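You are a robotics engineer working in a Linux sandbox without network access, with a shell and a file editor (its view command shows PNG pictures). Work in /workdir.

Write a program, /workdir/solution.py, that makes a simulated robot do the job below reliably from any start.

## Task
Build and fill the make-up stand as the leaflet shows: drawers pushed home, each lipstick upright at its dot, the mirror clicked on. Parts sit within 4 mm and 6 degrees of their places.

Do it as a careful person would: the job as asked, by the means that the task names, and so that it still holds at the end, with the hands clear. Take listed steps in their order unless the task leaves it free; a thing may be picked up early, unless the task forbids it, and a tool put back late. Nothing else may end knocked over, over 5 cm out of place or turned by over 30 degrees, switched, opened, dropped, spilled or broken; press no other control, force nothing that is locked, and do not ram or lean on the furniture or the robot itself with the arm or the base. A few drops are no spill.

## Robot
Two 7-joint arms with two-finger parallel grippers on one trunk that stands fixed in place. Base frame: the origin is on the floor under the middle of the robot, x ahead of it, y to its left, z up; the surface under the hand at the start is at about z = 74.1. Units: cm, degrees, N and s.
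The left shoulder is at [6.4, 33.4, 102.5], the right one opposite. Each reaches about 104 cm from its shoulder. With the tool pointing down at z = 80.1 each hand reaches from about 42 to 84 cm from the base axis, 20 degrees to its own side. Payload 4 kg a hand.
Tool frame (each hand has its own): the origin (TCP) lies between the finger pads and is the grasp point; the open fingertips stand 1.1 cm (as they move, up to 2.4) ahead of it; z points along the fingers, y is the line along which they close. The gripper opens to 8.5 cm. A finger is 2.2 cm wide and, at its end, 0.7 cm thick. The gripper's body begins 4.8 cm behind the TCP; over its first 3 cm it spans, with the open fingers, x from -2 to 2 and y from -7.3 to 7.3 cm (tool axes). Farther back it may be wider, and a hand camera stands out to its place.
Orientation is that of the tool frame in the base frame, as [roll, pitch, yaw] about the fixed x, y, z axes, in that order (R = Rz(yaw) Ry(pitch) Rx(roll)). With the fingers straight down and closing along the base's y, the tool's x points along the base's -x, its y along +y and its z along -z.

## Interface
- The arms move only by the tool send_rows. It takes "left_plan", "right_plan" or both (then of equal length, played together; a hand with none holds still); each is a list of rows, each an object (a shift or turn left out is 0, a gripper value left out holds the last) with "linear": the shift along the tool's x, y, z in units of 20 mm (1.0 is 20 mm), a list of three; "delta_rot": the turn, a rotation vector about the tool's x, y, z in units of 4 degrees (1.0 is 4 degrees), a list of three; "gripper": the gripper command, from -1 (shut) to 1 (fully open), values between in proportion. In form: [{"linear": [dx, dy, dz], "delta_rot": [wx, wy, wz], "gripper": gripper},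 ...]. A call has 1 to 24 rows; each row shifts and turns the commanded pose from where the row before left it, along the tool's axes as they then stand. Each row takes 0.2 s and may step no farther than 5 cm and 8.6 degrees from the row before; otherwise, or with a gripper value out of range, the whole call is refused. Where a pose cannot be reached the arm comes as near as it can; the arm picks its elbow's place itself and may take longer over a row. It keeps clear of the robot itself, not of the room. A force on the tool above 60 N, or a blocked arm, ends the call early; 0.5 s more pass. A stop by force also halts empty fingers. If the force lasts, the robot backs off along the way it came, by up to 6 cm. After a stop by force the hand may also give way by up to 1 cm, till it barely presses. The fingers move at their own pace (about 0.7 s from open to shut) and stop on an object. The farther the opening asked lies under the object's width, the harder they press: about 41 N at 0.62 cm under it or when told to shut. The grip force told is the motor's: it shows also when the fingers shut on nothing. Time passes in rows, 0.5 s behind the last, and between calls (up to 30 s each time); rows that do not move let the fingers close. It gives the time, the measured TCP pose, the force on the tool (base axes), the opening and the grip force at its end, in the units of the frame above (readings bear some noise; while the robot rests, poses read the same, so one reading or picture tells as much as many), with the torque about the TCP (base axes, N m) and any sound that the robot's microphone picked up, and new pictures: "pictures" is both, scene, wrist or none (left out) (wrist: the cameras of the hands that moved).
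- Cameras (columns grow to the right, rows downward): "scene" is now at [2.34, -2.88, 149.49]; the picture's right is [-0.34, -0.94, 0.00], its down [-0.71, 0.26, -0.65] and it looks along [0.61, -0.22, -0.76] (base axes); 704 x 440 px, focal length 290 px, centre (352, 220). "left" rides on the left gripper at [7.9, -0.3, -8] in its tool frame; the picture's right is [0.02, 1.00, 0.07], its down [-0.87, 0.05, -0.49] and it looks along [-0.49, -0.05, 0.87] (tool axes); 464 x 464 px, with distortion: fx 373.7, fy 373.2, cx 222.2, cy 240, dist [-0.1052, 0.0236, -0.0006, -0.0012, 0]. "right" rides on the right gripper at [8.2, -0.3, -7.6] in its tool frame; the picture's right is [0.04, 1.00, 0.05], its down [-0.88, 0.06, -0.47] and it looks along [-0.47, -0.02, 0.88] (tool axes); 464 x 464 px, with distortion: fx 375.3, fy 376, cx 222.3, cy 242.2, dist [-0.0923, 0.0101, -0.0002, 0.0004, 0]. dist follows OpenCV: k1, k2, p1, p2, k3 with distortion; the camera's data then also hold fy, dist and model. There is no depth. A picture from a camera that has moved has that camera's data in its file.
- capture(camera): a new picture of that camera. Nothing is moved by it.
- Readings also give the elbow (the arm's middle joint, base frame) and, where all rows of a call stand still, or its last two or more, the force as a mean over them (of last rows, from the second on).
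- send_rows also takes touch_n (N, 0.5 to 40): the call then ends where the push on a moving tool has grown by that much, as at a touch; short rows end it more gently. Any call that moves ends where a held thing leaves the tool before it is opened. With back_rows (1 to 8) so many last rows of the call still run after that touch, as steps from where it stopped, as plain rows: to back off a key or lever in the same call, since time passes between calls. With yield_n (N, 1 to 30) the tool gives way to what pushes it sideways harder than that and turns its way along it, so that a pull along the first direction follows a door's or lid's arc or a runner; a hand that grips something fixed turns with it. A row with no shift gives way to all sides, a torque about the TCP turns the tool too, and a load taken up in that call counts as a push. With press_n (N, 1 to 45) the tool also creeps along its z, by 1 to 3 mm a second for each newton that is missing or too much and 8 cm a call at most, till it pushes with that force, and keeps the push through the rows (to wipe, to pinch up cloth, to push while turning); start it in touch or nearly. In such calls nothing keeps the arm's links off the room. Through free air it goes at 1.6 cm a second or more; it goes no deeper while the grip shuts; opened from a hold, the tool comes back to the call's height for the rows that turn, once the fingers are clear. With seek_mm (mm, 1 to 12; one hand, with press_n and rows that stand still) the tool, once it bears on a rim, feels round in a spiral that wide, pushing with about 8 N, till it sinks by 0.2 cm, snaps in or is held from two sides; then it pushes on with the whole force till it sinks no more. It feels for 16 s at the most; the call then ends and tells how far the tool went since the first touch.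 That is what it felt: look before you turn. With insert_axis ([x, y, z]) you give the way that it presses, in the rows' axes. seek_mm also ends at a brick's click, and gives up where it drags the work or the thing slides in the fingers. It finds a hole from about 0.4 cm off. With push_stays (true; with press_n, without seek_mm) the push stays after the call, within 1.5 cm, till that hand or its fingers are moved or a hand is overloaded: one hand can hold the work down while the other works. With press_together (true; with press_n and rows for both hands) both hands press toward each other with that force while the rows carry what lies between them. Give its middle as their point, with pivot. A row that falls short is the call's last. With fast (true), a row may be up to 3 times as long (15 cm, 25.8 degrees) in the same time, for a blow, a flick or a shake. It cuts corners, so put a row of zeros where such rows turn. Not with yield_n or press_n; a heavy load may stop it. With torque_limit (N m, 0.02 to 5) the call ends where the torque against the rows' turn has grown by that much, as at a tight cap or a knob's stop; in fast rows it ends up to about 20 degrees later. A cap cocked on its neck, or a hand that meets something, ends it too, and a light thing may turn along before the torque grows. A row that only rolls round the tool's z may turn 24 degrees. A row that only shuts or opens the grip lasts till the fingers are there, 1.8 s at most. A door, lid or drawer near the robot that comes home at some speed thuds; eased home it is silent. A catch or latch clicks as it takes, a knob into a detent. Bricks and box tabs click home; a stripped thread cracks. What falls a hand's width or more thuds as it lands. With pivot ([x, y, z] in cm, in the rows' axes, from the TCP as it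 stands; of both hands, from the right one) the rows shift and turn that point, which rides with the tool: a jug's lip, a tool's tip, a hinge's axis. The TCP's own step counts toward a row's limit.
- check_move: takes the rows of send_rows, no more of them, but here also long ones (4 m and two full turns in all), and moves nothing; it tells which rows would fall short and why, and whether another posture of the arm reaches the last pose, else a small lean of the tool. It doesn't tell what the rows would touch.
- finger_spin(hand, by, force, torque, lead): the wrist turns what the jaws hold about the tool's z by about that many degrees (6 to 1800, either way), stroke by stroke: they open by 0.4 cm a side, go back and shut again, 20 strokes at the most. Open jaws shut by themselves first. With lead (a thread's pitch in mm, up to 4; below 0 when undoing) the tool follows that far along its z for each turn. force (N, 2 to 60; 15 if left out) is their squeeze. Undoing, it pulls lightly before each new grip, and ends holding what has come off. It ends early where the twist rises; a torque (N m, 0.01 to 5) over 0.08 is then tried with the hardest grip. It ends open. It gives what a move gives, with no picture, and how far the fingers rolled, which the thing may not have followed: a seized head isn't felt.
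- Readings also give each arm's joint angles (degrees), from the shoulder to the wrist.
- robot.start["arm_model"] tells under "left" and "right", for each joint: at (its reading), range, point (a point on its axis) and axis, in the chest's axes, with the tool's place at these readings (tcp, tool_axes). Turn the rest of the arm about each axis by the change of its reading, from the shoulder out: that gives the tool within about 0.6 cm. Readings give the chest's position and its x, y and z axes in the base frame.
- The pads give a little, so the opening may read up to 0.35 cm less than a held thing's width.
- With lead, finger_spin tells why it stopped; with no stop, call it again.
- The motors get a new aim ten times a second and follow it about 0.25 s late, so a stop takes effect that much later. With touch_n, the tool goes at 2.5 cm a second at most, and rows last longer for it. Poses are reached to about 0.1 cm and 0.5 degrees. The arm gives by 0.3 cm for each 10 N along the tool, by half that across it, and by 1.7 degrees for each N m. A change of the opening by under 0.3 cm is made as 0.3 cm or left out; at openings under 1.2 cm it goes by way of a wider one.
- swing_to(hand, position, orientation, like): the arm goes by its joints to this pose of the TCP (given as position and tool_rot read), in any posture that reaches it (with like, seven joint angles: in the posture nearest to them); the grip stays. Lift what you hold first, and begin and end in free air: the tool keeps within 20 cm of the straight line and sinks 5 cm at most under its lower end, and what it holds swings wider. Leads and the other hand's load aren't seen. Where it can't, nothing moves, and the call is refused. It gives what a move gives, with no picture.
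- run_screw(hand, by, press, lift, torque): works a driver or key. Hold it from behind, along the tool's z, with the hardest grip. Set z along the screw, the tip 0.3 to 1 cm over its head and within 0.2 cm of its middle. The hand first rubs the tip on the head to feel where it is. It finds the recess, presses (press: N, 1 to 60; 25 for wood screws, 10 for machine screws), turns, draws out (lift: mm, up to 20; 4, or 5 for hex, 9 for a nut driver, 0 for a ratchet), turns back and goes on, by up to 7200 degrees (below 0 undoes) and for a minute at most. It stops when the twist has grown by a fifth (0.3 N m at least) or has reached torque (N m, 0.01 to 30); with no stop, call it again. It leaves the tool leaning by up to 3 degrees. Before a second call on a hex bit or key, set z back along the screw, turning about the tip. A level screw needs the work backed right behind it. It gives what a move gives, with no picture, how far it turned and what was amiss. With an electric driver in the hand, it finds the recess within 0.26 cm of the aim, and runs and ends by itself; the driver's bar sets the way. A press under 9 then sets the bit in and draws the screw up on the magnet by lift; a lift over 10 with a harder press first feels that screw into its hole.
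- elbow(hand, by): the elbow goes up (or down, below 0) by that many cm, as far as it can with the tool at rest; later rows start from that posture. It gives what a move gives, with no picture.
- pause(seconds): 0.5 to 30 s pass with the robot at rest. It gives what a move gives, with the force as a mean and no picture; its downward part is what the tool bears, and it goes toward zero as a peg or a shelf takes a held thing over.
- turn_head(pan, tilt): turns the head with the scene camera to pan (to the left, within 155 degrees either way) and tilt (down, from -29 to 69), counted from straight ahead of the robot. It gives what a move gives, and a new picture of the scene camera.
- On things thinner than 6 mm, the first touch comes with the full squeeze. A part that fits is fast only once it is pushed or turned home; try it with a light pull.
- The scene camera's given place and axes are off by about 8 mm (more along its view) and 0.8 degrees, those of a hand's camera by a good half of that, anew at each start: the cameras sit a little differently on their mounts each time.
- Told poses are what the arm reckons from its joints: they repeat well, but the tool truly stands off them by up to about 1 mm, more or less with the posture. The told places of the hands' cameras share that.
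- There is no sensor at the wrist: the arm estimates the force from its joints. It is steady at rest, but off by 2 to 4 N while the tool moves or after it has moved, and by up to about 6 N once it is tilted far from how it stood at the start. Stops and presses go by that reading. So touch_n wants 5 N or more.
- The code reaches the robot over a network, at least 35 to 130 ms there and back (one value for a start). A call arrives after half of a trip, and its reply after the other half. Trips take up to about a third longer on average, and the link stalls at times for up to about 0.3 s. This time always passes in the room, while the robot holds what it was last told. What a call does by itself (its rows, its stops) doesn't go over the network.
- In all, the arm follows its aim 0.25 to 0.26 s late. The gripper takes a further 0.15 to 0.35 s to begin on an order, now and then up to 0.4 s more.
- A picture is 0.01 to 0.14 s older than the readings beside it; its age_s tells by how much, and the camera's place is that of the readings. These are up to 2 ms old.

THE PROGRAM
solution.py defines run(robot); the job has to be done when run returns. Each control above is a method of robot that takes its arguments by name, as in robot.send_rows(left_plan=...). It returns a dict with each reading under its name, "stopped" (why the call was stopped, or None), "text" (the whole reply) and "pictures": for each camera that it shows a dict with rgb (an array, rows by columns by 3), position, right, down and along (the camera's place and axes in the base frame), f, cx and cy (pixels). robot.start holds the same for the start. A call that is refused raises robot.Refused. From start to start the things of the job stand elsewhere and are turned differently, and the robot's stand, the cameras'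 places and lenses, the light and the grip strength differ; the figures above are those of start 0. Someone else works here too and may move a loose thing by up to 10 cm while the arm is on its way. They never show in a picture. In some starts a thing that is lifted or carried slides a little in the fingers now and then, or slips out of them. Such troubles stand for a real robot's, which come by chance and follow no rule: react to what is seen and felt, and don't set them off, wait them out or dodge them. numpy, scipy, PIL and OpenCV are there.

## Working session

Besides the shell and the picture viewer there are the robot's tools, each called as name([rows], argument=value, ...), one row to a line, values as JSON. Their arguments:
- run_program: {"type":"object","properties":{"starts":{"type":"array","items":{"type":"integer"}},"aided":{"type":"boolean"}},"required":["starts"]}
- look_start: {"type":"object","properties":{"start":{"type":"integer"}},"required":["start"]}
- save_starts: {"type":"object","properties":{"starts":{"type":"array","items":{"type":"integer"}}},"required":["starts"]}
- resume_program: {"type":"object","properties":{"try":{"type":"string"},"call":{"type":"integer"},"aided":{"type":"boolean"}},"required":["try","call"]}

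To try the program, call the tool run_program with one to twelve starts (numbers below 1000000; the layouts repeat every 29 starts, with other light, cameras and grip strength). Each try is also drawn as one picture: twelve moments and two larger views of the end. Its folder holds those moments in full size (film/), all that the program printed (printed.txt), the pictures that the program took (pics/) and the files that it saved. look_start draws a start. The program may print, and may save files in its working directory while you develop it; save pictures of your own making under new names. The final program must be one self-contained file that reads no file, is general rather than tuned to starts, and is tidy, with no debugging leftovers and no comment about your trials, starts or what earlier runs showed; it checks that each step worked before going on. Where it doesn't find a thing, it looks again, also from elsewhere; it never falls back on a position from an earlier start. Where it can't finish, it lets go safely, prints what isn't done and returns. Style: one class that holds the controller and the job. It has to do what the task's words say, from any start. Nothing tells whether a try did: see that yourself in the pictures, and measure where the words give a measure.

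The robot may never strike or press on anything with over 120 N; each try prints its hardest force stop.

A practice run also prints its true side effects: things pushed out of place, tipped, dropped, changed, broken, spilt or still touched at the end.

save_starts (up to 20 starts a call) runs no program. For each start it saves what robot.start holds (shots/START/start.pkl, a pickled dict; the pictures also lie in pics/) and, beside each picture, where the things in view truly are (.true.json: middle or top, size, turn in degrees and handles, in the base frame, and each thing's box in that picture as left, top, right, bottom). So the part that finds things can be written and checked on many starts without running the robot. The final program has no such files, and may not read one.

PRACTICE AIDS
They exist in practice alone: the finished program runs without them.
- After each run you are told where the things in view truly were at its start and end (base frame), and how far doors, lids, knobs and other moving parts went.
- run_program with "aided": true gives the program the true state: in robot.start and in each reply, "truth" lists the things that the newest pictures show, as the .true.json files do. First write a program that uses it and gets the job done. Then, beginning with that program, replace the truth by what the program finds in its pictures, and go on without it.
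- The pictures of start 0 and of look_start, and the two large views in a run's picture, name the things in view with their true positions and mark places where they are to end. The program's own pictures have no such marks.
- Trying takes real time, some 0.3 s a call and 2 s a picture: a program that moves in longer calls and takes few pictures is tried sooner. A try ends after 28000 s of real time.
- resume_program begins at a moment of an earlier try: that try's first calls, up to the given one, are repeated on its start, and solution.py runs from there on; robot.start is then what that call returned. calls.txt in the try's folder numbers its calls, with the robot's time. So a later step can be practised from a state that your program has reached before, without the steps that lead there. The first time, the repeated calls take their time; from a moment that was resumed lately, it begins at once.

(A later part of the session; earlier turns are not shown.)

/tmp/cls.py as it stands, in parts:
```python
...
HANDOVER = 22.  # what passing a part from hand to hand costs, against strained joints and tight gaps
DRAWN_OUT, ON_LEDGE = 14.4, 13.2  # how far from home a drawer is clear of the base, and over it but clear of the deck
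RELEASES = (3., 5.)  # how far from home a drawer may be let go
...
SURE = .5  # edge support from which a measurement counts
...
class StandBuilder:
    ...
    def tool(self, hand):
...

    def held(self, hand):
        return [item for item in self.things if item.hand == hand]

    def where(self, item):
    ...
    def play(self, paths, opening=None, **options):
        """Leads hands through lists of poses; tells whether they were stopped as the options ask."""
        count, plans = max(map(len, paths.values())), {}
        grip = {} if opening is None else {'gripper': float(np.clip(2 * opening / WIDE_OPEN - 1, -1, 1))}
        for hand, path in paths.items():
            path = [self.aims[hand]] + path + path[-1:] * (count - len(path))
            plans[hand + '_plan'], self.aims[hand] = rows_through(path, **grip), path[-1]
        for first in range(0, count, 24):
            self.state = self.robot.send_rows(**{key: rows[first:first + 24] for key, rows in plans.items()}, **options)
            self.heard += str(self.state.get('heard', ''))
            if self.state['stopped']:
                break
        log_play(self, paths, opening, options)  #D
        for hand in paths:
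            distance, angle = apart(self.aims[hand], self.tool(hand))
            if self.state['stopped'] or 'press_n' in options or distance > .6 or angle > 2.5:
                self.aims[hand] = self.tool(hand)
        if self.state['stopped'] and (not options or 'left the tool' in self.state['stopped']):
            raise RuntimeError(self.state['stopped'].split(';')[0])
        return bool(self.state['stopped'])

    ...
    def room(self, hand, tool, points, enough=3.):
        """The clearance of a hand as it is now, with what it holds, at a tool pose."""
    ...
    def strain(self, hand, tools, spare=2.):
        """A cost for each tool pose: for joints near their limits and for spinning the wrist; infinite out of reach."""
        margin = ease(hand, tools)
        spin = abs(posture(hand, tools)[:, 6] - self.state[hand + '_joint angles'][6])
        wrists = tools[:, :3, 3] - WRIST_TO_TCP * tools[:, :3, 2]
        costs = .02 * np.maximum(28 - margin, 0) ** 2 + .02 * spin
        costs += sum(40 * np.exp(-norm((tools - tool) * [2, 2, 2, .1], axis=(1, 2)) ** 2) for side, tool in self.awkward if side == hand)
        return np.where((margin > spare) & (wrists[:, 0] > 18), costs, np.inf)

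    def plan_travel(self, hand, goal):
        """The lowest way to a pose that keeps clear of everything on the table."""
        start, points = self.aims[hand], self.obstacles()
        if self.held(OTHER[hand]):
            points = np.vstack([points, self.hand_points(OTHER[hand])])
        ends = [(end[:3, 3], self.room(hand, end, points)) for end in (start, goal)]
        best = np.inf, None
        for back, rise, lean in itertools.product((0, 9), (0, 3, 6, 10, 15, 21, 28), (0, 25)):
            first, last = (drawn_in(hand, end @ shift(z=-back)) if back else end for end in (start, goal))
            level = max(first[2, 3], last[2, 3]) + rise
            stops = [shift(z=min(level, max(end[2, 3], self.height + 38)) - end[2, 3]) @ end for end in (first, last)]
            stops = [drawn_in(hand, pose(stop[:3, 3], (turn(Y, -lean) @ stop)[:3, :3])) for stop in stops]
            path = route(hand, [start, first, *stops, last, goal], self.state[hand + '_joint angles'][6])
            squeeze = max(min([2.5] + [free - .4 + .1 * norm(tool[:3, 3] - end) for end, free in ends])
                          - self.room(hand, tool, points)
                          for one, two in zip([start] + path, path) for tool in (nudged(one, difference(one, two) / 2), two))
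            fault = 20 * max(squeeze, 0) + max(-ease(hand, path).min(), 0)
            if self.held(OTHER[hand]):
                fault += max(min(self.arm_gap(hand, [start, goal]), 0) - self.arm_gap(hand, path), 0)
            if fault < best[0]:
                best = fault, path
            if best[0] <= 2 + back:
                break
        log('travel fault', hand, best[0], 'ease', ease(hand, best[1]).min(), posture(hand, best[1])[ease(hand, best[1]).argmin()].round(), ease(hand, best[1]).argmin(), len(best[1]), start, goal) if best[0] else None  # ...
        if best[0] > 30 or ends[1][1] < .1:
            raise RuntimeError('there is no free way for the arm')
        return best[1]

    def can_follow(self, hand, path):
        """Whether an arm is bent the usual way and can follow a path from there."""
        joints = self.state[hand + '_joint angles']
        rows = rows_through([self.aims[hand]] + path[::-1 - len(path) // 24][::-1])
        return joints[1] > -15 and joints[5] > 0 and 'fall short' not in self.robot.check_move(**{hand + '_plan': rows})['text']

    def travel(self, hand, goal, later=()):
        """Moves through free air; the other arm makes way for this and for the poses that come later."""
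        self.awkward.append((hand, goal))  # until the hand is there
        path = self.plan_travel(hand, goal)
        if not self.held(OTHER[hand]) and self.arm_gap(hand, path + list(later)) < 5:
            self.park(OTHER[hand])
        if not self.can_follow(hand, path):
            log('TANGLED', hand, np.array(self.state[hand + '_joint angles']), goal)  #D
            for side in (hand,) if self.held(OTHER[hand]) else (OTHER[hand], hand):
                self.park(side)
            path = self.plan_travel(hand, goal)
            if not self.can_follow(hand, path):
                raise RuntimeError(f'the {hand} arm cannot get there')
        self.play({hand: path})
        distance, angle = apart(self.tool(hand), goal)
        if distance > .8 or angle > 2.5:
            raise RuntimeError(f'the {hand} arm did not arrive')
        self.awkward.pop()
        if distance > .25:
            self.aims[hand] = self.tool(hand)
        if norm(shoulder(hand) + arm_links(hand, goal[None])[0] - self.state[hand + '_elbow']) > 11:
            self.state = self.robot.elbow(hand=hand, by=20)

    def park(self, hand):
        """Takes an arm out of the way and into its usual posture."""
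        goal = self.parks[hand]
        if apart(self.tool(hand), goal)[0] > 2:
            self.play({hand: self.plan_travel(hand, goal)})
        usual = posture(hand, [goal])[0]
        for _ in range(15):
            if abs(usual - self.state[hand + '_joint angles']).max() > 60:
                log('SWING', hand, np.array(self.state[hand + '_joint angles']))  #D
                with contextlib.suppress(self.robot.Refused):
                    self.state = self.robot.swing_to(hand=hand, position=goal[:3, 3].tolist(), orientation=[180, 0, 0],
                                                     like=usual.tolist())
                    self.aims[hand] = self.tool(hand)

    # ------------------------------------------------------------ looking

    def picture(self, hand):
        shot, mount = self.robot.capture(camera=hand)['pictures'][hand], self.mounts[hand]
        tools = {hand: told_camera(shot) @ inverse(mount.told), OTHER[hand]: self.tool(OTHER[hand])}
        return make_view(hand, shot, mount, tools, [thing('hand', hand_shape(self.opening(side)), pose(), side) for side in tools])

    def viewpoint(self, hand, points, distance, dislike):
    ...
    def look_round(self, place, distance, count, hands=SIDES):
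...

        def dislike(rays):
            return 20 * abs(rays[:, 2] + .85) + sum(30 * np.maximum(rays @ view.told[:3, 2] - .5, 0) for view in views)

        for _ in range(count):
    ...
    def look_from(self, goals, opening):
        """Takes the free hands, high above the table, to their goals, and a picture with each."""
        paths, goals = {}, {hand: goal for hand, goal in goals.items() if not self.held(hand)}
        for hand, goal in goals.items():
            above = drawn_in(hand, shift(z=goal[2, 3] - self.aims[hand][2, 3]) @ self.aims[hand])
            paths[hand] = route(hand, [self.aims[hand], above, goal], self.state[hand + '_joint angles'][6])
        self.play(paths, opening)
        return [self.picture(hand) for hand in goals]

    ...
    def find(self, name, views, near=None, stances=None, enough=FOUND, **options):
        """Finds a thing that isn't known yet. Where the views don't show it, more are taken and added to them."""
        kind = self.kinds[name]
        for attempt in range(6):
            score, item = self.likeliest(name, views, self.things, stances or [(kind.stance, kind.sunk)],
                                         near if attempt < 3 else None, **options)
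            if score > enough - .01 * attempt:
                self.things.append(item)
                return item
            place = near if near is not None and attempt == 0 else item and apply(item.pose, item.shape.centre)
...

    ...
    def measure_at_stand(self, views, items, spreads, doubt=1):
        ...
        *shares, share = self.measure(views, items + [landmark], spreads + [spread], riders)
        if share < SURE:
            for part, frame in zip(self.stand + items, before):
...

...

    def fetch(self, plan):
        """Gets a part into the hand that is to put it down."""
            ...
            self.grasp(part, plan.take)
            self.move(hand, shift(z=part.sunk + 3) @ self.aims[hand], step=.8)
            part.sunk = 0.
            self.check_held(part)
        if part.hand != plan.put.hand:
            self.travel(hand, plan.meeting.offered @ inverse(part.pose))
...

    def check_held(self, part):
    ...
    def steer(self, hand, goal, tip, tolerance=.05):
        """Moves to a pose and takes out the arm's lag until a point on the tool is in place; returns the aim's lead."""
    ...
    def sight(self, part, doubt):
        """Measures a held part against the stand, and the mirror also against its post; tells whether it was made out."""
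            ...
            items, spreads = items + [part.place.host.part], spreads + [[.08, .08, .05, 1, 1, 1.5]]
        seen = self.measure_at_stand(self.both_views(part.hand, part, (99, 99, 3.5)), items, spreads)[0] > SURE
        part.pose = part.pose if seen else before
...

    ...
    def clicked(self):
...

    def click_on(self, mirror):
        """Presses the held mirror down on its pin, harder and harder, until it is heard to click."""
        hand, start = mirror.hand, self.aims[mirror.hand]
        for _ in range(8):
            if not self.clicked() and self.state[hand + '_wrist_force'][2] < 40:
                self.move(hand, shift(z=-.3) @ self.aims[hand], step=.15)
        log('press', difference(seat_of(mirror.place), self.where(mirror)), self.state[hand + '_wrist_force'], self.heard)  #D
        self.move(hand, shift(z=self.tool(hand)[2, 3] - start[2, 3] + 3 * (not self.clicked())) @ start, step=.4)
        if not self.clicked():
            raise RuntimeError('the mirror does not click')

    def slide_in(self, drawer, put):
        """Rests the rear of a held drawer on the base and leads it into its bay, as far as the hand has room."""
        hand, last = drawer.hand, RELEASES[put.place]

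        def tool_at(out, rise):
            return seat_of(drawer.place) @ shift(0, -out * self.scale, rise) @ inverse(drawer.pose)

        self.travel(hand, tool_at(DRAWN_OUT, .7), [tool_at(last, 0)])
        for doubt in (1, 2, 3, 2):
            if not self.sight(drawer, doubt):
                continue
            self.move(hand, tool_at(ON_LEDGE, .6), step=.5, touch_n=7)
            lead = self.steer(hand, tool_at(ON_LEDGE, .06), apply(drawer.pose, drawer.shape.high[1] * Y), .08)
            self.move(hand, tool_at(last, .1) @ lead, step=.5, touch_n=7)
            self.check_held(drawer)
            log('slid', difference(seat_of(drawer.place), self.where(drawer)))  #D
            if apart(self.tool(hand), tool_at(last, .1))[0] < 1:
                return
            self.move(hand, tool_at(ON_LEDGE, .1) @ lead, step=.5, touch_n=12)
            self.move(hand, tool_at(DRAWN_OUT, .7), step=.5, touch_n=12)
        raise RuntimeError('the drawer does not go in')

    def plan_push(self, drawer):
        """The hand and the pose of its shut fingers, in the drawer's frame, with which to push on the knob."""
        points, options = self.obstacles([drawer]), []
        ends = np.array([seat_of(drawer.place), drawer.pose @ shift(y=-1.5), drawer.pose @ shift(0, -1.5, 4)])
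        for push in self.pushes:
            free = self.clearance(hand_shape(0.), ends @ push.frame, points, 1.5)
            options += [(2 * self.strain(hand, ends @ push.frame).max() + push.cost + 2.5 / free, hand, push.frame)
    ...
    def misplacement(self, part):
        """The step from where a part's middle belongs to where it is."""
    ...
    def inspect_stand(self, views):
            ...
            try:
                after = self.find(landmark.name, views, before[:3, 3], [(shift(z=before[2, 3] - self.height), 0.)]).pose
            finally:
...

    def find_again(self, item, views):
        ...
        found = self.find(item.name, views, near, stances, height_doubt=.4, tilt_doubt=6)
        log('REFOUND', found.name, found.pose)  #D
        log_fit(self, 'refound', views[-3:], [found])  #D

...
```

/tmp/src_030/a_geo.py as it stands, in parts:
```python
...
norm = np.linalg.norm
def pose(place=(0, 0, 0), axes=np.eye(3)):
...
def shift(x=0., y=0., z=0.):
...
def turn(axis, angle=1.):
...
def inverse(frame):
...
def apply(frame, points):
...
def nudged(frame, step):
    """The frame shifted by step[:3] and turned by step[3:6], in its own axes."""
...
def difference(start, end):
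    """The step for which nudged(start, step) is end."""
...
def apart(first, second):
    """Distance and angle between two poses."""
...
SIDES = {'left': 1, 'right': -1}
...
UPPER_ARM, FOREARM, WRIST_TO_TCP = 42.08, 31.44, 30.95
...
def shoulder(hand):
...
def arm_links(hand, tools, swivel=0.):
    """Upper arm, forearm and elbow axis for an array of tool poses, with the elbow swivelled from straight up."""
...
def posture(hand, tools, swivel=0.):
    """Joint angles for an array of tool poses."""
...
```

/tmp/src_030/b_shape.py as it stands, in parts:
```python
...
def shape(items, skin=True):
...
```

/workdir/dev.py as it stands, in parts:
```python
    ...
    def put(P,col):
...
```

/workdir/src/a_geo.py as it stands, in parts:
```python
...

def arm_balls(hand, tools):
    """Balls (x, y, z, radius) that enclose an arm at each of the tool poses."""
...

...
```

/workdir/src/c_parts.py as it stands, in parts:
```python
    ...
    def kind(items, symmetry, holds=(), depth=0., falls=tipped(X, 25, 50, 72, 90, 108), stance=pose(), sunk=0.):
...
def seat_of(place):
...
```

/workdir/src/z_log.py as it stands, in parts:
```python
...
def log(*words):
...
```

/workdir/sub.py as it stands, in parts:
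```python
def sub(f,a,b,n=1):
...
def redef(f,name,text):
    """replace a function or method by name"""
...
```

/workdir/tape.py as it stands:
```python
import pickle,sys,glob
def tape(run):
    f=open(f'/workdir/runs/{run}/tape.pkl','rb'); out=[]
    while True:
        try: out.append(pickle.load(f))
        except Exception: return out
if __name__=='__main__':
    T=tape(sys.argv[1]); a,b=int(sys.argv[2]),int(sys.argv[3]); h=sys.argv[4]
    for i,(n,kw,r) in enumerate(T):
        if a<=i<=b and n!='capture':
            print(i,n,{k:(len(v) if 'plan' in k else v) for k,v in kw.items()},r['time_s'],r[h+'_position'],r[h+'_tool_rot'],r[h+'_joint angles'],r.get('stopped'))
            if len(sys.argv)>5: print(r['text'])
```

```bash
cd /workdir && rm -rf /tmp/src_032 && cp -r src /tmp/src_032 && cat > /tmp/e.py <<'E'
from sub import *
redef('a','route','''
def straight(stops, step=4.5):
    """Poses in small steps along straight lines through the stops."""
    path = []
    for first, second in zip(stops, stops[1:]):
        change = difference(first, second)
        count = int(np.ceil(max(norm(change[:3]), norm(change[3:]) / 1.8) / step - 1e-3))
        path += [nudged(first, change * (i + 1) / count) for i in range(count)]
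    return path


def swept(hand, start, end):
    """Poses in small steps as the joints turn evenly from one posture to another, which keeps them within their limits."""
    shares = np.linspace(0, 1, 25)
    tools = [tool_in_posture(hand, start + share * (end - start)) for share in shares]
    rows = np.cumsum([0] + [max(distance / 4.4, angle / 7.9) for distance, angle in map(apart, tools, tools[1:])])
    shares = np.interp(np.linspace(0, rows[-1], int(rows[-1]) + 2)[1:], rows, shares)
    return [tool_in_posture(hand, start + share * (end - start)) for share in shares]


def route(hand, joints, way_out, way_in):
    """Poses straight through the stops of the way out, across by the joints, and straight through those of the way in."""
    path = straight(way_out)
    start = np.unwrap(np.vstack([joints * np.eye(7)[6], posture(hand, way_out[:1] + path)]), period=360, axis=0)[-1]
    end = np.unwrap(posture(hand, way_in[::-1]), period=360, axis=0)[-1]
    return path + swept(hand, start, end) + straight(way_in) + way_in[-1:]
''')
sub('a','''def arm_balls(hand, tools):''','''def tool_in_posture(hand, joints):
    side = SIDES[hand]
    q = joints * [-side, 1, side, 1, side, 1, side]
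    elbow = pose(shoulder(hand)) @ turn(Z, q[0]) @ turn(Y, q[1]) @ turn(Z, q[2]) @ shift(z=UPPER_ARM) @ turn(Y, q[3])
    return elbow @ shift(z=FOREARM) @ turn(Z, q[4]) @ turn(Y, q[5]) @ turn(Z, q[6] + 180) @ shift(z=WRIST_TO_TCP)


def arm_balls(hand, tools):''')
sub('f','''            if self.state['stopped']:
                break
        log_play''','''            if self.state['stopped'] or any(apart(path[:first + 24][-1], self.tool(hand))[0] > 4 for hand, path in paths.items()):
                break
        log_play''')
redef('f','move','''
    def move(self, hand, *stops, step=2., **options):
        """Short straight moves that end at rest."""
        return self.play({hand: straight([self.aims[hand], *stops], step) + [stops[-1]]}, **options)
''')
sub('f','''    def held(self, hand):''','''    def joints(self, hand):
        return np.array(self.state[hand + '_joint angles'])

    def held(self, hand):''')
sub('f',"""abs(posture(hand, tools)[:, 6] - self.state[hand + '_joint angles'][6])""","""abs(posture(hand, tools)[:, 6] - self.joints(hand)[6])""")
sub('f',"""route(hand, [start, first, *stops, last, goal], self.state[hand + '_joint angles'][6])""","""route(hand, self.joints(hand), [start, first, stops[0]], [stops[1], last, goal])""")
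sub('g',"""route(hand, [self.aims[hand], above, goal], self.state[hand + '_joint angles'][6])""","""route(hand, self.joints(hand), [self.aims[hand], above], [goal])""")
sub('f',"""        joints = self.state[hand + '_joint angles']
        rows =""","""        joints = self.joints(hand)
        rows =""")
sub('f',"""        if norm(shoulder(hand) + arm_links(hand, goal[None])[0] - self.state[hand + '_elbow']) > 11:
""","""        if abs(posture(hand, [goal])[0] - self.joints(hand))[3:].max() > 30:
            log('ELBOW', hand, self.joints(hand).round(), posture(hand, [goal])[0].round())  #D
""")
redef('f','park','''
    def park(self, hand):
        """Takes an arm out of the way and into its usual posture; a twisted wrist is only set right high above the table."""
        goal = self.parks[hand]
        usual = posture(hand, [goal])[0]
        if apart(self.tool(hand), goal)[0] > 2:
            path = self.plan_travel(hand, goal)
            if not self.can_follow(hand, path):
                log('RAISE', hand, self.joints(hand).round(), self.aims[hand])  #D
                path = self.plan_travel(hand, tool_in_posture(hand, np.r_[usual[:4], posture(hand, [self.aims[hand]])[0, 4:]]))
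            self.play({hand: path})
            if apart(self.tool(hand), path[-1])[0] > 8:
                raise RuntimeError(f'the {hand} arm did not get out of the way')
        for _ in range(15):
            if abs(usual - self.joints(hand)).max() > 60 or apart(self.tool(hand), goal)[0] > 8:
                log('SWING', hand, self.joints(hand).round())  #D
                with contextlib.suppress(self.robot.Refused):
                    self.state = self.robot.swing_to(hand=hand, position=goal[:3, 3].tolist(), orientation=[180, 0, 0],
                                                     like=usual.tolist())
                    self.aims[hand] = self.tool(hand)
''')
sub('j','''            self.move(hand, shift(z=part.sunk + 3) @ self.aims[hand], step=.8)
            part.sunk = 0.
            self.check_held(part)
''','''            self.lift(part)
''')
sub('j','''    def fetch(self, plan):''','''    def lift(self, part):
        """Lifts a grasped part; in a hole it is twisted to and fro on its way up, so that its holder doesn't come along."""
        start, foot = self.aims[part.hand], pose(self.where(part)[:3, 3])
        twists = [foot @ shift(z=rise) @ turn(Z, 4 * np.sin(21 * rise)) @ inverse(foot) @ start
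                  for rise in np.arange(0, 1.15 * part.sunk + .01, .05)]
        self.play({part.hand: twists + straight([twists[-1], shift(z=part.sunk + 3) @ start], .8)})
        part.sunk = 0.
        self.check_held(part)

    def fetch(self, plan):''')
redef('j','click_on','''
    def click_on(self, mirror):
        """Presses the held mirror straight down on its pin, harder and harder, until it is heard to click."""
        hand, start, pressed = mirror.hand, self.tool(mirror.hand), np.zeros(3)
        while not self.clicked() and self.state[hand + '_wrist_force'][2] < 45 and pressed[2] > -7:
            step = (start - self.tool(hand))[:3, 3] * [1, 1, 0] - .35 * Z
            self.move(hand, pose(step) @ self.aims[hand], step=.2)
            pressed += step
        log('press', difference(seat_of(mirror.place), self.where(mirror)), self.state[hand + '_wrist_force'], self.heard)  #D
        sunk = start[2, 3] - self.tool(hand)[2, 3]
        self.move(hand, pose((3 * (not self.clicked()) - sunk) * Z - pressed) @ self.aims[hand], step=.4)
        if not self.clicked():
            raise RuntimeError('the mirror does not click')
''')
redef('j','slide_in','''
    def slide_in(self, drawer, put):
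        """Rests the rear of a held drawer on the base and leads it into its bay, one corner after the other, and on as far
        as the hand has room."""
        hand, last, rear = drawer.hand, RELEASES[put.place], shift(y=drawer.shape.high[1])

        def tool_at(out, aside=0., yaw=0., rise=0.):
            slant = rear @ turn(Z, yaw) @ turn(X, -.8) @ inverse(rear)
            return seat_of(drawer.place) @ shift(aside, -out * self.scale, rise) @ slant @ inverse(drawer.pose)

        self.travel(hand, tool_at(DRAWN_OUT, rise=.6), [tool_at(last)])
        for doubt, side in ((1, 1), (2, -1), (3, 1), (2, -1)):
            if not self.sight(drawer, doubt):
                continue
            self.move(hand, tool_at(ON_LEDGE, rise=.5), step=.5, touch_n=7)
            lead = self.steer(hand, tool_at(ON_LEDGE), (drawer.pose @ rear)[:3, 3], .1)
            entry = (AT_MOUTH + .8, -.3, 5), (AT_MOUTH, -.3, 5), (AT_MOUTH, .3, 5), (AT_MOUTH - .5, .3, 0), (AT_MOUTH - 1, 0, 0)
            self.move(hand, *[tool_at(out, side * aside, side * yaw) @ lead for out, aside, yaw in entry], step=.25, touch_n=15)
            with contextlib.suppress(RuntimeError):
                if self.sight(drawer, 3) and self.misplacement(drawer)[1] > (.4 - AT_MOUTH) * self.scale:
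                    self.move(hand, tool_at(last) @ lead, step=.5, touch_n=10)
                    log('slid', difference(seat_of(drawer.place), self.where(drawer)))  #D
                    if self.misplacement(drawer)[1] > -RELEASES[-1] - .7:
                        return
            log('CAUGHT', difference(seat_of(drawer.place), self.where(drawer)))  #D
            self.move(hand, tool_at(ON_LEDGE) @ lead, tool_at(DRAWN_OUT, rise=.6), step=.5, touch_n=15)
        raise RuntimeError('the drawer does not go in')
''')
sub('j',"""(99, 99, 3.5)), items, spreads)[0] > SURE""","""(99, 99, 3.5)), items, spreads, doubt)[0] > SURE""")
sub('f',"""DRAWN_OUT, ON_LEDGE = 14.4, 13.2  # how far from home a drawer is clear of the base, and over it but clear of the deck""",
"""DRAWN_OUT, ON_LEDGE, AT_MOUTH = 14.4, 13.2, 12.1  # how far from home a drawer is clear of the base, the deck and the uprights""")
sub('h',"""        if share < SURE:""","""        if share < SURE - .05:""")
sub('h',"""
        def dislike(rays):
            return 14 * (1 - abs(rays @ tool[:3, 1]))""","""        across = (self.where(part) if part.name == 'drawer' else tool)[:3, 1]

        def dislike(rays):
            return 14 * (1 - abs(rays @ across))""")
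sub('g',"""            if score > enough - .01 * attempt:
""","""            if score > enough - .01 * attempt:
""")
sub('m',"""[(shift(z=before[2, 3] - self.height), 0.)]).pose""","""[(shift(z=before[2, 3] - self.height), 0.)], .28).pose""")
sub('m',"""        log('REFOUND'""","""        found.pose[2, 3] += max(self.height - apply(found.pose, kind.shape.corners)[..., 2].min(), 0)
        log('REFOUND'""")
E
python /tmp/e.py 2>&1 | tail -3; PYTHONPATH=. python /tmp/e.py && grep -n "self.move(.*[0-9])" src/*.py | grep -v 'step=\|touch_n' | head; python - <<'E'
from dev import *
r=np.random.default_rng(0)
for h in SIDES:
    q=np.array([20,40,0,80,-50,60,100.]); print(posture(h,[tool_in_posture(h,q)]))
E
python dry.py
```

```text
[[ 20.  40.   0.  80. -50.  60. 100.]]
[[ 20.  40.   0.  80. -50.  60. 100.]]
0: 19/19 grasps 21 drags 1 rows 2700 44s  faults []  
1: 19/19 grasps 23 drags 1 rows 3035 50s drawer36H faults []  
2: 19/19 grasps 20 drags 1 rows 2827 56s  faults []  
3: 19/19 grasps 22 drags 1 rows 2895 48s  faults []  
4: 19/19 grasps 24 drags 1 rows 3229 54s drawer35H drawer39H faults []  
5: 19/19 grasps 20 drags 1 rows 2531 47s deck27 faults [5.3, 19.4]  
6: 19/19 grasps 20 drags 1 rows 2670 41s  faults []  
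7: 19/19 grasps 23 drags 1 rows 2906 50s  faults []  
8: 19/19 grasps 20 drags 1 rows 2718 63s drawer31 faults []  
9: 19/19 grasps 22 drags 1 rows 3162 59s deck44H drawer43 faults [8.3]  
10: 19/19 grasps 20 drags 0 rows 2618 42s back28H faults []  
11: 19/19 grasps 22 drags 1 rows 2988 53s drawer36 faults []  
12: 19/19 grasps 22 drags 2 rows 3179 41s  faults []  
13: 19/19 grasps 21 drags 1 rows 3261 42s drawer41 faults []  
14: 19/19 grasps 20 drags 1 rows 2700 60s  faults []  
15: 19/19 grasps 21 drags 1 rows 2753 47s  faults [] blind ['powder brush'] 
16: 19/19 grasps 21 drags 1 rows 2934 29s  faults []  
18: 19/19 grasps 20 drags 1 rows 2562 34s  faults []  
20: 19/19 grasps 20 drags 1 rows 2487 29s  faults [6.5]  
21: 19/19 grasps 21 drags 1 rows 2705 35s deck54H faults [5.1]  
24: 19/19 grasps 19 drags 0 rows 2688 28s  faults []  
25: 19/19 grasps 19 drags 0 rows 2664 28s  faults []  
26: 19/19 grasps 20 drags 1 rows 2950 40s deck27 faults [15.9]  Traceback (most recent call last):
  File "/tmp/e.py", line 37, in <module>
    sub('f','''            if self.state['stopped']:
    ~~~^^^^^^^^^^^^^^^^^^^^^^^^^^^^^^^^^^^^^^^^^^^^^
                    break
                    ^^^^^
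            log_play''','''            if self.state['stopped'] or any(apart(path[:first + 24][-1], self.tool(hand))[0] > 4 for hand, path in paths.items()):
            ^^^^^^^^^^^^^^^^^^^^^^^^^^^^^^^^^^^^^^^^^^^^^^^^^^^^^^^^^^^^^^^^^^^^^^^^^^^^^^^^^^^^^^^^^^^^^^^^^^^^^^^^^^^^^^^^^^^^^^^^^^^^^^^^^^^^^^^^^^^^^^^^^
                    break
                    ^^^^^
            log_play''')
            ^^^^^^^^^^^^
  File "/workdir/sub.py", line 3, in sub
    s=open(f).read(); assert s.count(a)==n or (n==0 and a in s),(f,s.count(a),a); open(f,'w').write(s.replace(a,b))
                             ^^^^^^^^^^^^^^^^^^^^^^^^^^^^^^^^^^
AssertionError: ('/workdir/src/f_move.py', 0, "            if self.state['stopped']:\n                break\n        log_play")
```

```bash
cd /workdir && grep -n "^def " src/a_geo.py && wc -l src/*.py && ls runs | tail -20
```

```text
20:def pose(place=(0, 0, 0), axes=np.eye(3)):
26:def shift(x=0., y=0., z=0.):
30:def turn(axis, angle=1.):
34:def inverse(frame):
38:def apply(frame, points):
42:def rotation_vector(frame):
46:def nudged(frame, step):
51:def difference(start, end):
57:def apart(first, second):
63:def levelled(frame, z):
67:def unit(vectors):
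71:def wrapped(angle, period=360.):
75:def heading(vector):
79:def angle_between(first, second):
83:def aligning(start, end):
96:def shoulder(hand):
100:def arm_links(hand, tools, swivel=0.):
112:def posture(hand, tools, swivel=0.):
128:def tool_in_posture(hand, joints):
135:def tool_in_posture(hand, joints):
142:def arm_balls(hand, tools):
153:def ball_gap(first, second):
157:def drawn_in(hand, tool):
164:def ease(hand, tools):
173:def rows_through(poses, **more):
178:def straight(stops, step=4.5):
188:def swept(hand, start, end):
197:def straight(stops, step=4.5):
207:def swept(hand, start, end):
216:def route(hand, joints, way_out, way_in):
   221 src/a_geo.py
   153 src/b_shape.py
   171 src/c_parts.py
   217 src/d_edge.py
   157 src/e_find.py
   206 src/f_move.py
   218 src/g_see.py
    70 src/h_hold.py
   121 src/i_plan.py
   217 src/j_put.py
   155 src/k_room.py
   290 src/m_job.py
    28 src/t_mot.py
    76 src/z_log.py
  2300 total
030_start13
030_start2
030_start26
030_start5
030_start6
030_start7
030_start8
031_start18
032_start10
032_start11
032_start12
032_start15
032_start16
032_start5
032_start6
032_start7
033_start10
034_start10
035_start10
036_start10
```

```bash
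cd /workdir && cat src/a_geo.py
```

```text
"""Builds and fills the make-up stand. Lengths are in cm, angles in degrees, poses are 4 x 4 matrices."""
import contextlib
import functools
import heapq
import itertools
from types import SimpleNamespace as Record

import cv2
import numpy as np
from scipy.optimize import linear_sum_assignment
from scipy.spatial import KDTree
from scipy.spatial.transform import Rotation

# ---------------------------------------------------------------- poses

X, Y, Z = np.eye(3)
norm = np.linalg.norm


def pose(place=(0, 0, 0), axes=np.eye(3)):
    result = np.eye(4)
    result[:3, :3], result[:3, 3] = axes, place
    return result


def shift(x=0., y=0., z=0.):
    return pose((x, y, z))


def turn(axis, angle=1.):
    return pose(axes=cv2.Rodrigues(np.radians(angle) * np.asarray(axis, float))[0])


def inverse(frame):
    return pose(-frame[:3, 3] @ frame[:3, :3], frame[:3, :3].T)


def apply(frame, points):
    return np.asarray(points) @ frame[:3, :3].T + frame[:3, 3]


def rotation_vector(frame):
    return Rotation.from_matrix(frame[:3, :3]).as_rotvec(degrees=True)


def nudged(frame, step):
    """The frame shifted by step[:3] and turned by step[3:6], in its own axes."""
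    return frame @ pose(step[:3]) @ turn(step[3:6])


def difference(start, end):
    """The step for which nudged(start, step) is end."""
    between = inverse(start) @ end
    return np.r_[between[:3, 3], rotation_vector(between)]


def apart(first, second):
    """Distance and angle between two poses."""
    step = difference(first, second)
    return norm(step[:3]), norm(step[3:])


def levelled(frame, z):
    return shift(frame[0, 3], frame[1, 3], z) @ turn(Z, heading(frame[:, 0]))


def unit(vectors):
    return vectors / np.maximum(norm(vectors, axis=-1, keepdims=True), 1e-9)


def wrapped(angle, period=360.):
    return (angle + period / 2) % period - period / 2


def heading(vector):
    return np.degrees(np.arctan2(vector[1], vector[0]))


def angle_between(first, second):
    return np.degrees(np.arctan2(norm(np.cross(first, second)), np.dot(first, second)))


def aligning(start, end):
    """The smallest turn that takes one direction into another."""
    return turn(unit(np.cross(start, end)), angle_between(start, end))


# ---------------------------------------------------------------- arms

SIDES = {'left': 1, 'right': -1}
OTHER = {'left': 'right', 'right': 'left'}
UPPER_ARM, FOREARM, WRIST_TO_TCP = 42.08, 31.44, 30.95
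FINGERS_DOWN = turn(X, 180)


def shoulder(hand):
    return np.array([6., 33. * SIDES[hand], 102.5])


def arm_links(hand, tools, swivel=0.):
    """Upper arm, forearm and elbow axis for an array of tool poses, with the elbow swivelled from straight up."""
    reach = tools[:, :3, 3] - WRIST_TO_TCP * tools[:, :3, 2] - shoulder(hand)
    length = np.clip(norm(reach, axis=1, keepdims=True), 15, UPPER_ARM + FOREARM - 1e-3)
    ahead = unit(reach)
    across = unit(np.cross(Z, ahead))
    up = np.cos(np.radians(swivel)) * np.cross(ahead, across) + np.sin(np.radians(swivel)) * across
    along = (UPPER_ARM ** 2 - FOREARM ** 2 + length ** 2) / (2 * length)
    upper = along * ahead + np.sqrt(UPPER_ARM ** 2 - along ** 2) * up
    return upper, length * ahead - upper, np.cross(up, ahead)


def posture(hand, tools, swivel=0.):
    """Joint angles for an array of tool poses."""
    tools = np.asarray(tools)
    *links, hinge = arm_links(hand, tools, swivel)
    upper, lower = (np.stack([np.cross(hinge, link), hinge, link], axis=2) for link in map(unit, links))
    wrist = lower.transpose(0, 2, 1) @ tools[:, :3, :3] * [-1, -1, 1]

    def ball_joint(m):
        return [np.arctan2(m[:, 1, 2], m[:, 0, 2]), np.arccos(np.clip(m[:, 2, 2], -1, 1)),
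                np.arctan2(m[:, 2, 1], -m[:, 2, 0])]

    bend = np.arccos(np.clip((upper[:, :, 2] * lower[:, :, 2]).sum(1), -1, 1))
    side = SIDES[hand]
    return np.degrees(ball_joint(upper) + [bend] + ball_joint(wrist)).T * [-side, 1, side, 1, side, 1, side]


def tool_in_posture(hand, joints):
    side = SIDES[hand]
    q = joints * [-side, 1, side, 1, side, 1, side]
    elbow = pose(shoulder(hand)) @ turn(Z, q[0]) @ turn(Y, q[1]) @ turn(Z, q[2]) @ shift(z=UPPER_ARM) @ turn(Y, q[3])
    return elbow @ shift(z=FOREARM) @ turn(Z, q[4]) @ turn(Y, q[5]) @ turn(Z, q[6] + 180) @ shift(z=WRIST_TO_TCP)


def tool_in_posture(hand, joints):
    side = SIDES[hand]
    q = joints * [-side, 1, side, 1, side, 1, side]
    elbow = pose(shoulder(hand)) @ turn(Z, q[0]) @ turn(Y, q[1]) @ turn(Z, q[2]) @ shift(z=UPPER_ARM) @ turn(Y, q[3])
    return elbow @ shift(z=FOREARM) @ turn(Z, q[4]) @ turn(Y, q[5]) @ turn(Z, q[6] + 180) @ shift(z=WRIST_TO_TCP)


def arm_balls(hand, tools):
    """Balls (x, y, z, radius) that enclose an arm at each of the tool poses."""
    tools = np.asarray(tools)
    upper, lower, _ = arm_links(hand, tools)
    balls = [((tools @ [x, 0, z, 1])[:, :3], radius)
             for x, z, radius in ((0, -1, 5.5), (0, -7, 7.5), (8, -9.5, 3), (1.5, -15, 7.5), (0, -23, 5.5))]
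    balls += [(shoulder(hand) + upper + share * lower, 6) for share in (.25, .5, .75, 1)]
    balls += [(shoulder(hand) + share * upper, 7) for share in (.5, .75, 1)]
    return np.vstack([np.c_[centres, np.full(len(tools), radius)] for centres, radius in balls])


def ball_gap(first, second):
    return (norm(first[:, None, :3] - second[:, :3], axis=2) - first[:, None, 3] - second[:, 3]).min()


def drawn_in(hand, tool):
    """The tool pose, shifted level toward the shoulder where the arm would be overstretched."""
    reach = tool[:3, 3] - WRIST_TO_TCP * tool[:3, 2] - shoulder(hand)
    excess = norm(reach[:2]) - np.sqrt(max(70.5 ** 2 - reach[2] ** 2, 0))
    return pose(-max(excess, 0) * unit(reach * [1, 1, 0])) @ tool


def ease(hand, tools):
    """Degrees to spare at each tool pose, to the joints' ends, a straight wrist and an upright upper arm; the elbow may stray."""
    q = np.array([posture(hand, tools, swivel) for swivel in (0, -25, 25)]).transpose(2, 0, 1)
    ends = np.minimum(112 - q[5], 166 - abs(q[6])) - [[0], [5], [5]]
    wrist = np.minimum(2 * (q[5] - 8), 170 - abs(q[4]))
    upper_arm = 12 + 2 * q[1, 0] * np.sign(100 - abs(q[0, 0]))
    return np.min([q[3, 0] - 22, 138 - q[3, 0], ends.max(0), wrist.min(0), upper_arm], axis=0)


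def rows_through(poses, **more):
    return [{'linear': (step[:3] / 2).tolist(), 'delta_rot': (step[3:] / 4).tolist(), **more}
            for step in map(difference, poses, poses[1:])]


def straight(stops, step=4.5):
    """Poses in small steps along straight lines through the stops."""
    path = []
    for first, second in zip(stops, stops[1:]):
        change = difference(first, second)
        count = int(np.ceil(max(norm(change[:3]), norm(change[3:]) / 1.8) / step - 1e-3))
        path += [nudged(first, change * (i + 1) / count) for i in range(count)]
    return path


def swept(hand, start, end):
    """Poses in small steps as the joints turn evenly from one posture to another, which keeps them within their limits."""
    shares = np.linspace(0, 1, 25)
    tools = [tool_in_posture(hand, start + share * (end - start)) for share in shares]
    rows = np.cumsum([0] + [max(distance / 4.4, angle / 7.9) for distance, angle in map(apart, tools, tools[1:])])
    shares = np.interp(np.linspace(0, rows[-1], int(rows[-1]) + 2)[1:], rows, shares)
    return [tool_in_posture(hand, start + share * (end - start)) for share in shares]


def straight(stops, step=4.5):
    """Poses in small steps along straight lines through the stops."""
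    path = []
    for first, second in zip(stops, stops[1:]):
        change = difference(first, second)
        count = int(np.ceil(max(norm(change[:3]), norm(change[3:]) / 1.8) / step - 1e-3))
        path += [nudged(first, change * (i + 1) / count) for i in range(count)]
    return path


def swept(hand, start, end):
    """Poses in small steps as the joints turn evenly from one posture to another, which keeps them within their limits."""
    shares = np.linspace(0, 1, 25)
    tools = [tool_in_posture(hand, start + share * (end - start)) for share in shares]
    rows = np.cumsum([0] + [max(distance / 4.4, angle / 7.9) for distance, angle in map(apart, tools, tools[1:])])
    shares = np.interp(np.linspace(0, rows[-1], int(rows[-1]) + 2)[1:], rows, shares)
    return [tool_in_posture(hand, start + share * (end - start)) for share in shares]


def route(hand, joints, way_out, way_in):
    """Poses straight through the stops of the way out, across by the joints, and straight through those of the way in."""
    path = straight(way_out)
    start = np.unwrap(np.vstack([joints * np.eye(7)[6], posture(hand, way_out[:1] + path)]), period=360, axis=0)[-1]
    end = np.unwrap(posture(hand, way_in[::-1]), period=360, axis=0)[-1]
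    return path + swept(hand, start, end) + straight(way_in) + way_in[-1:]
```

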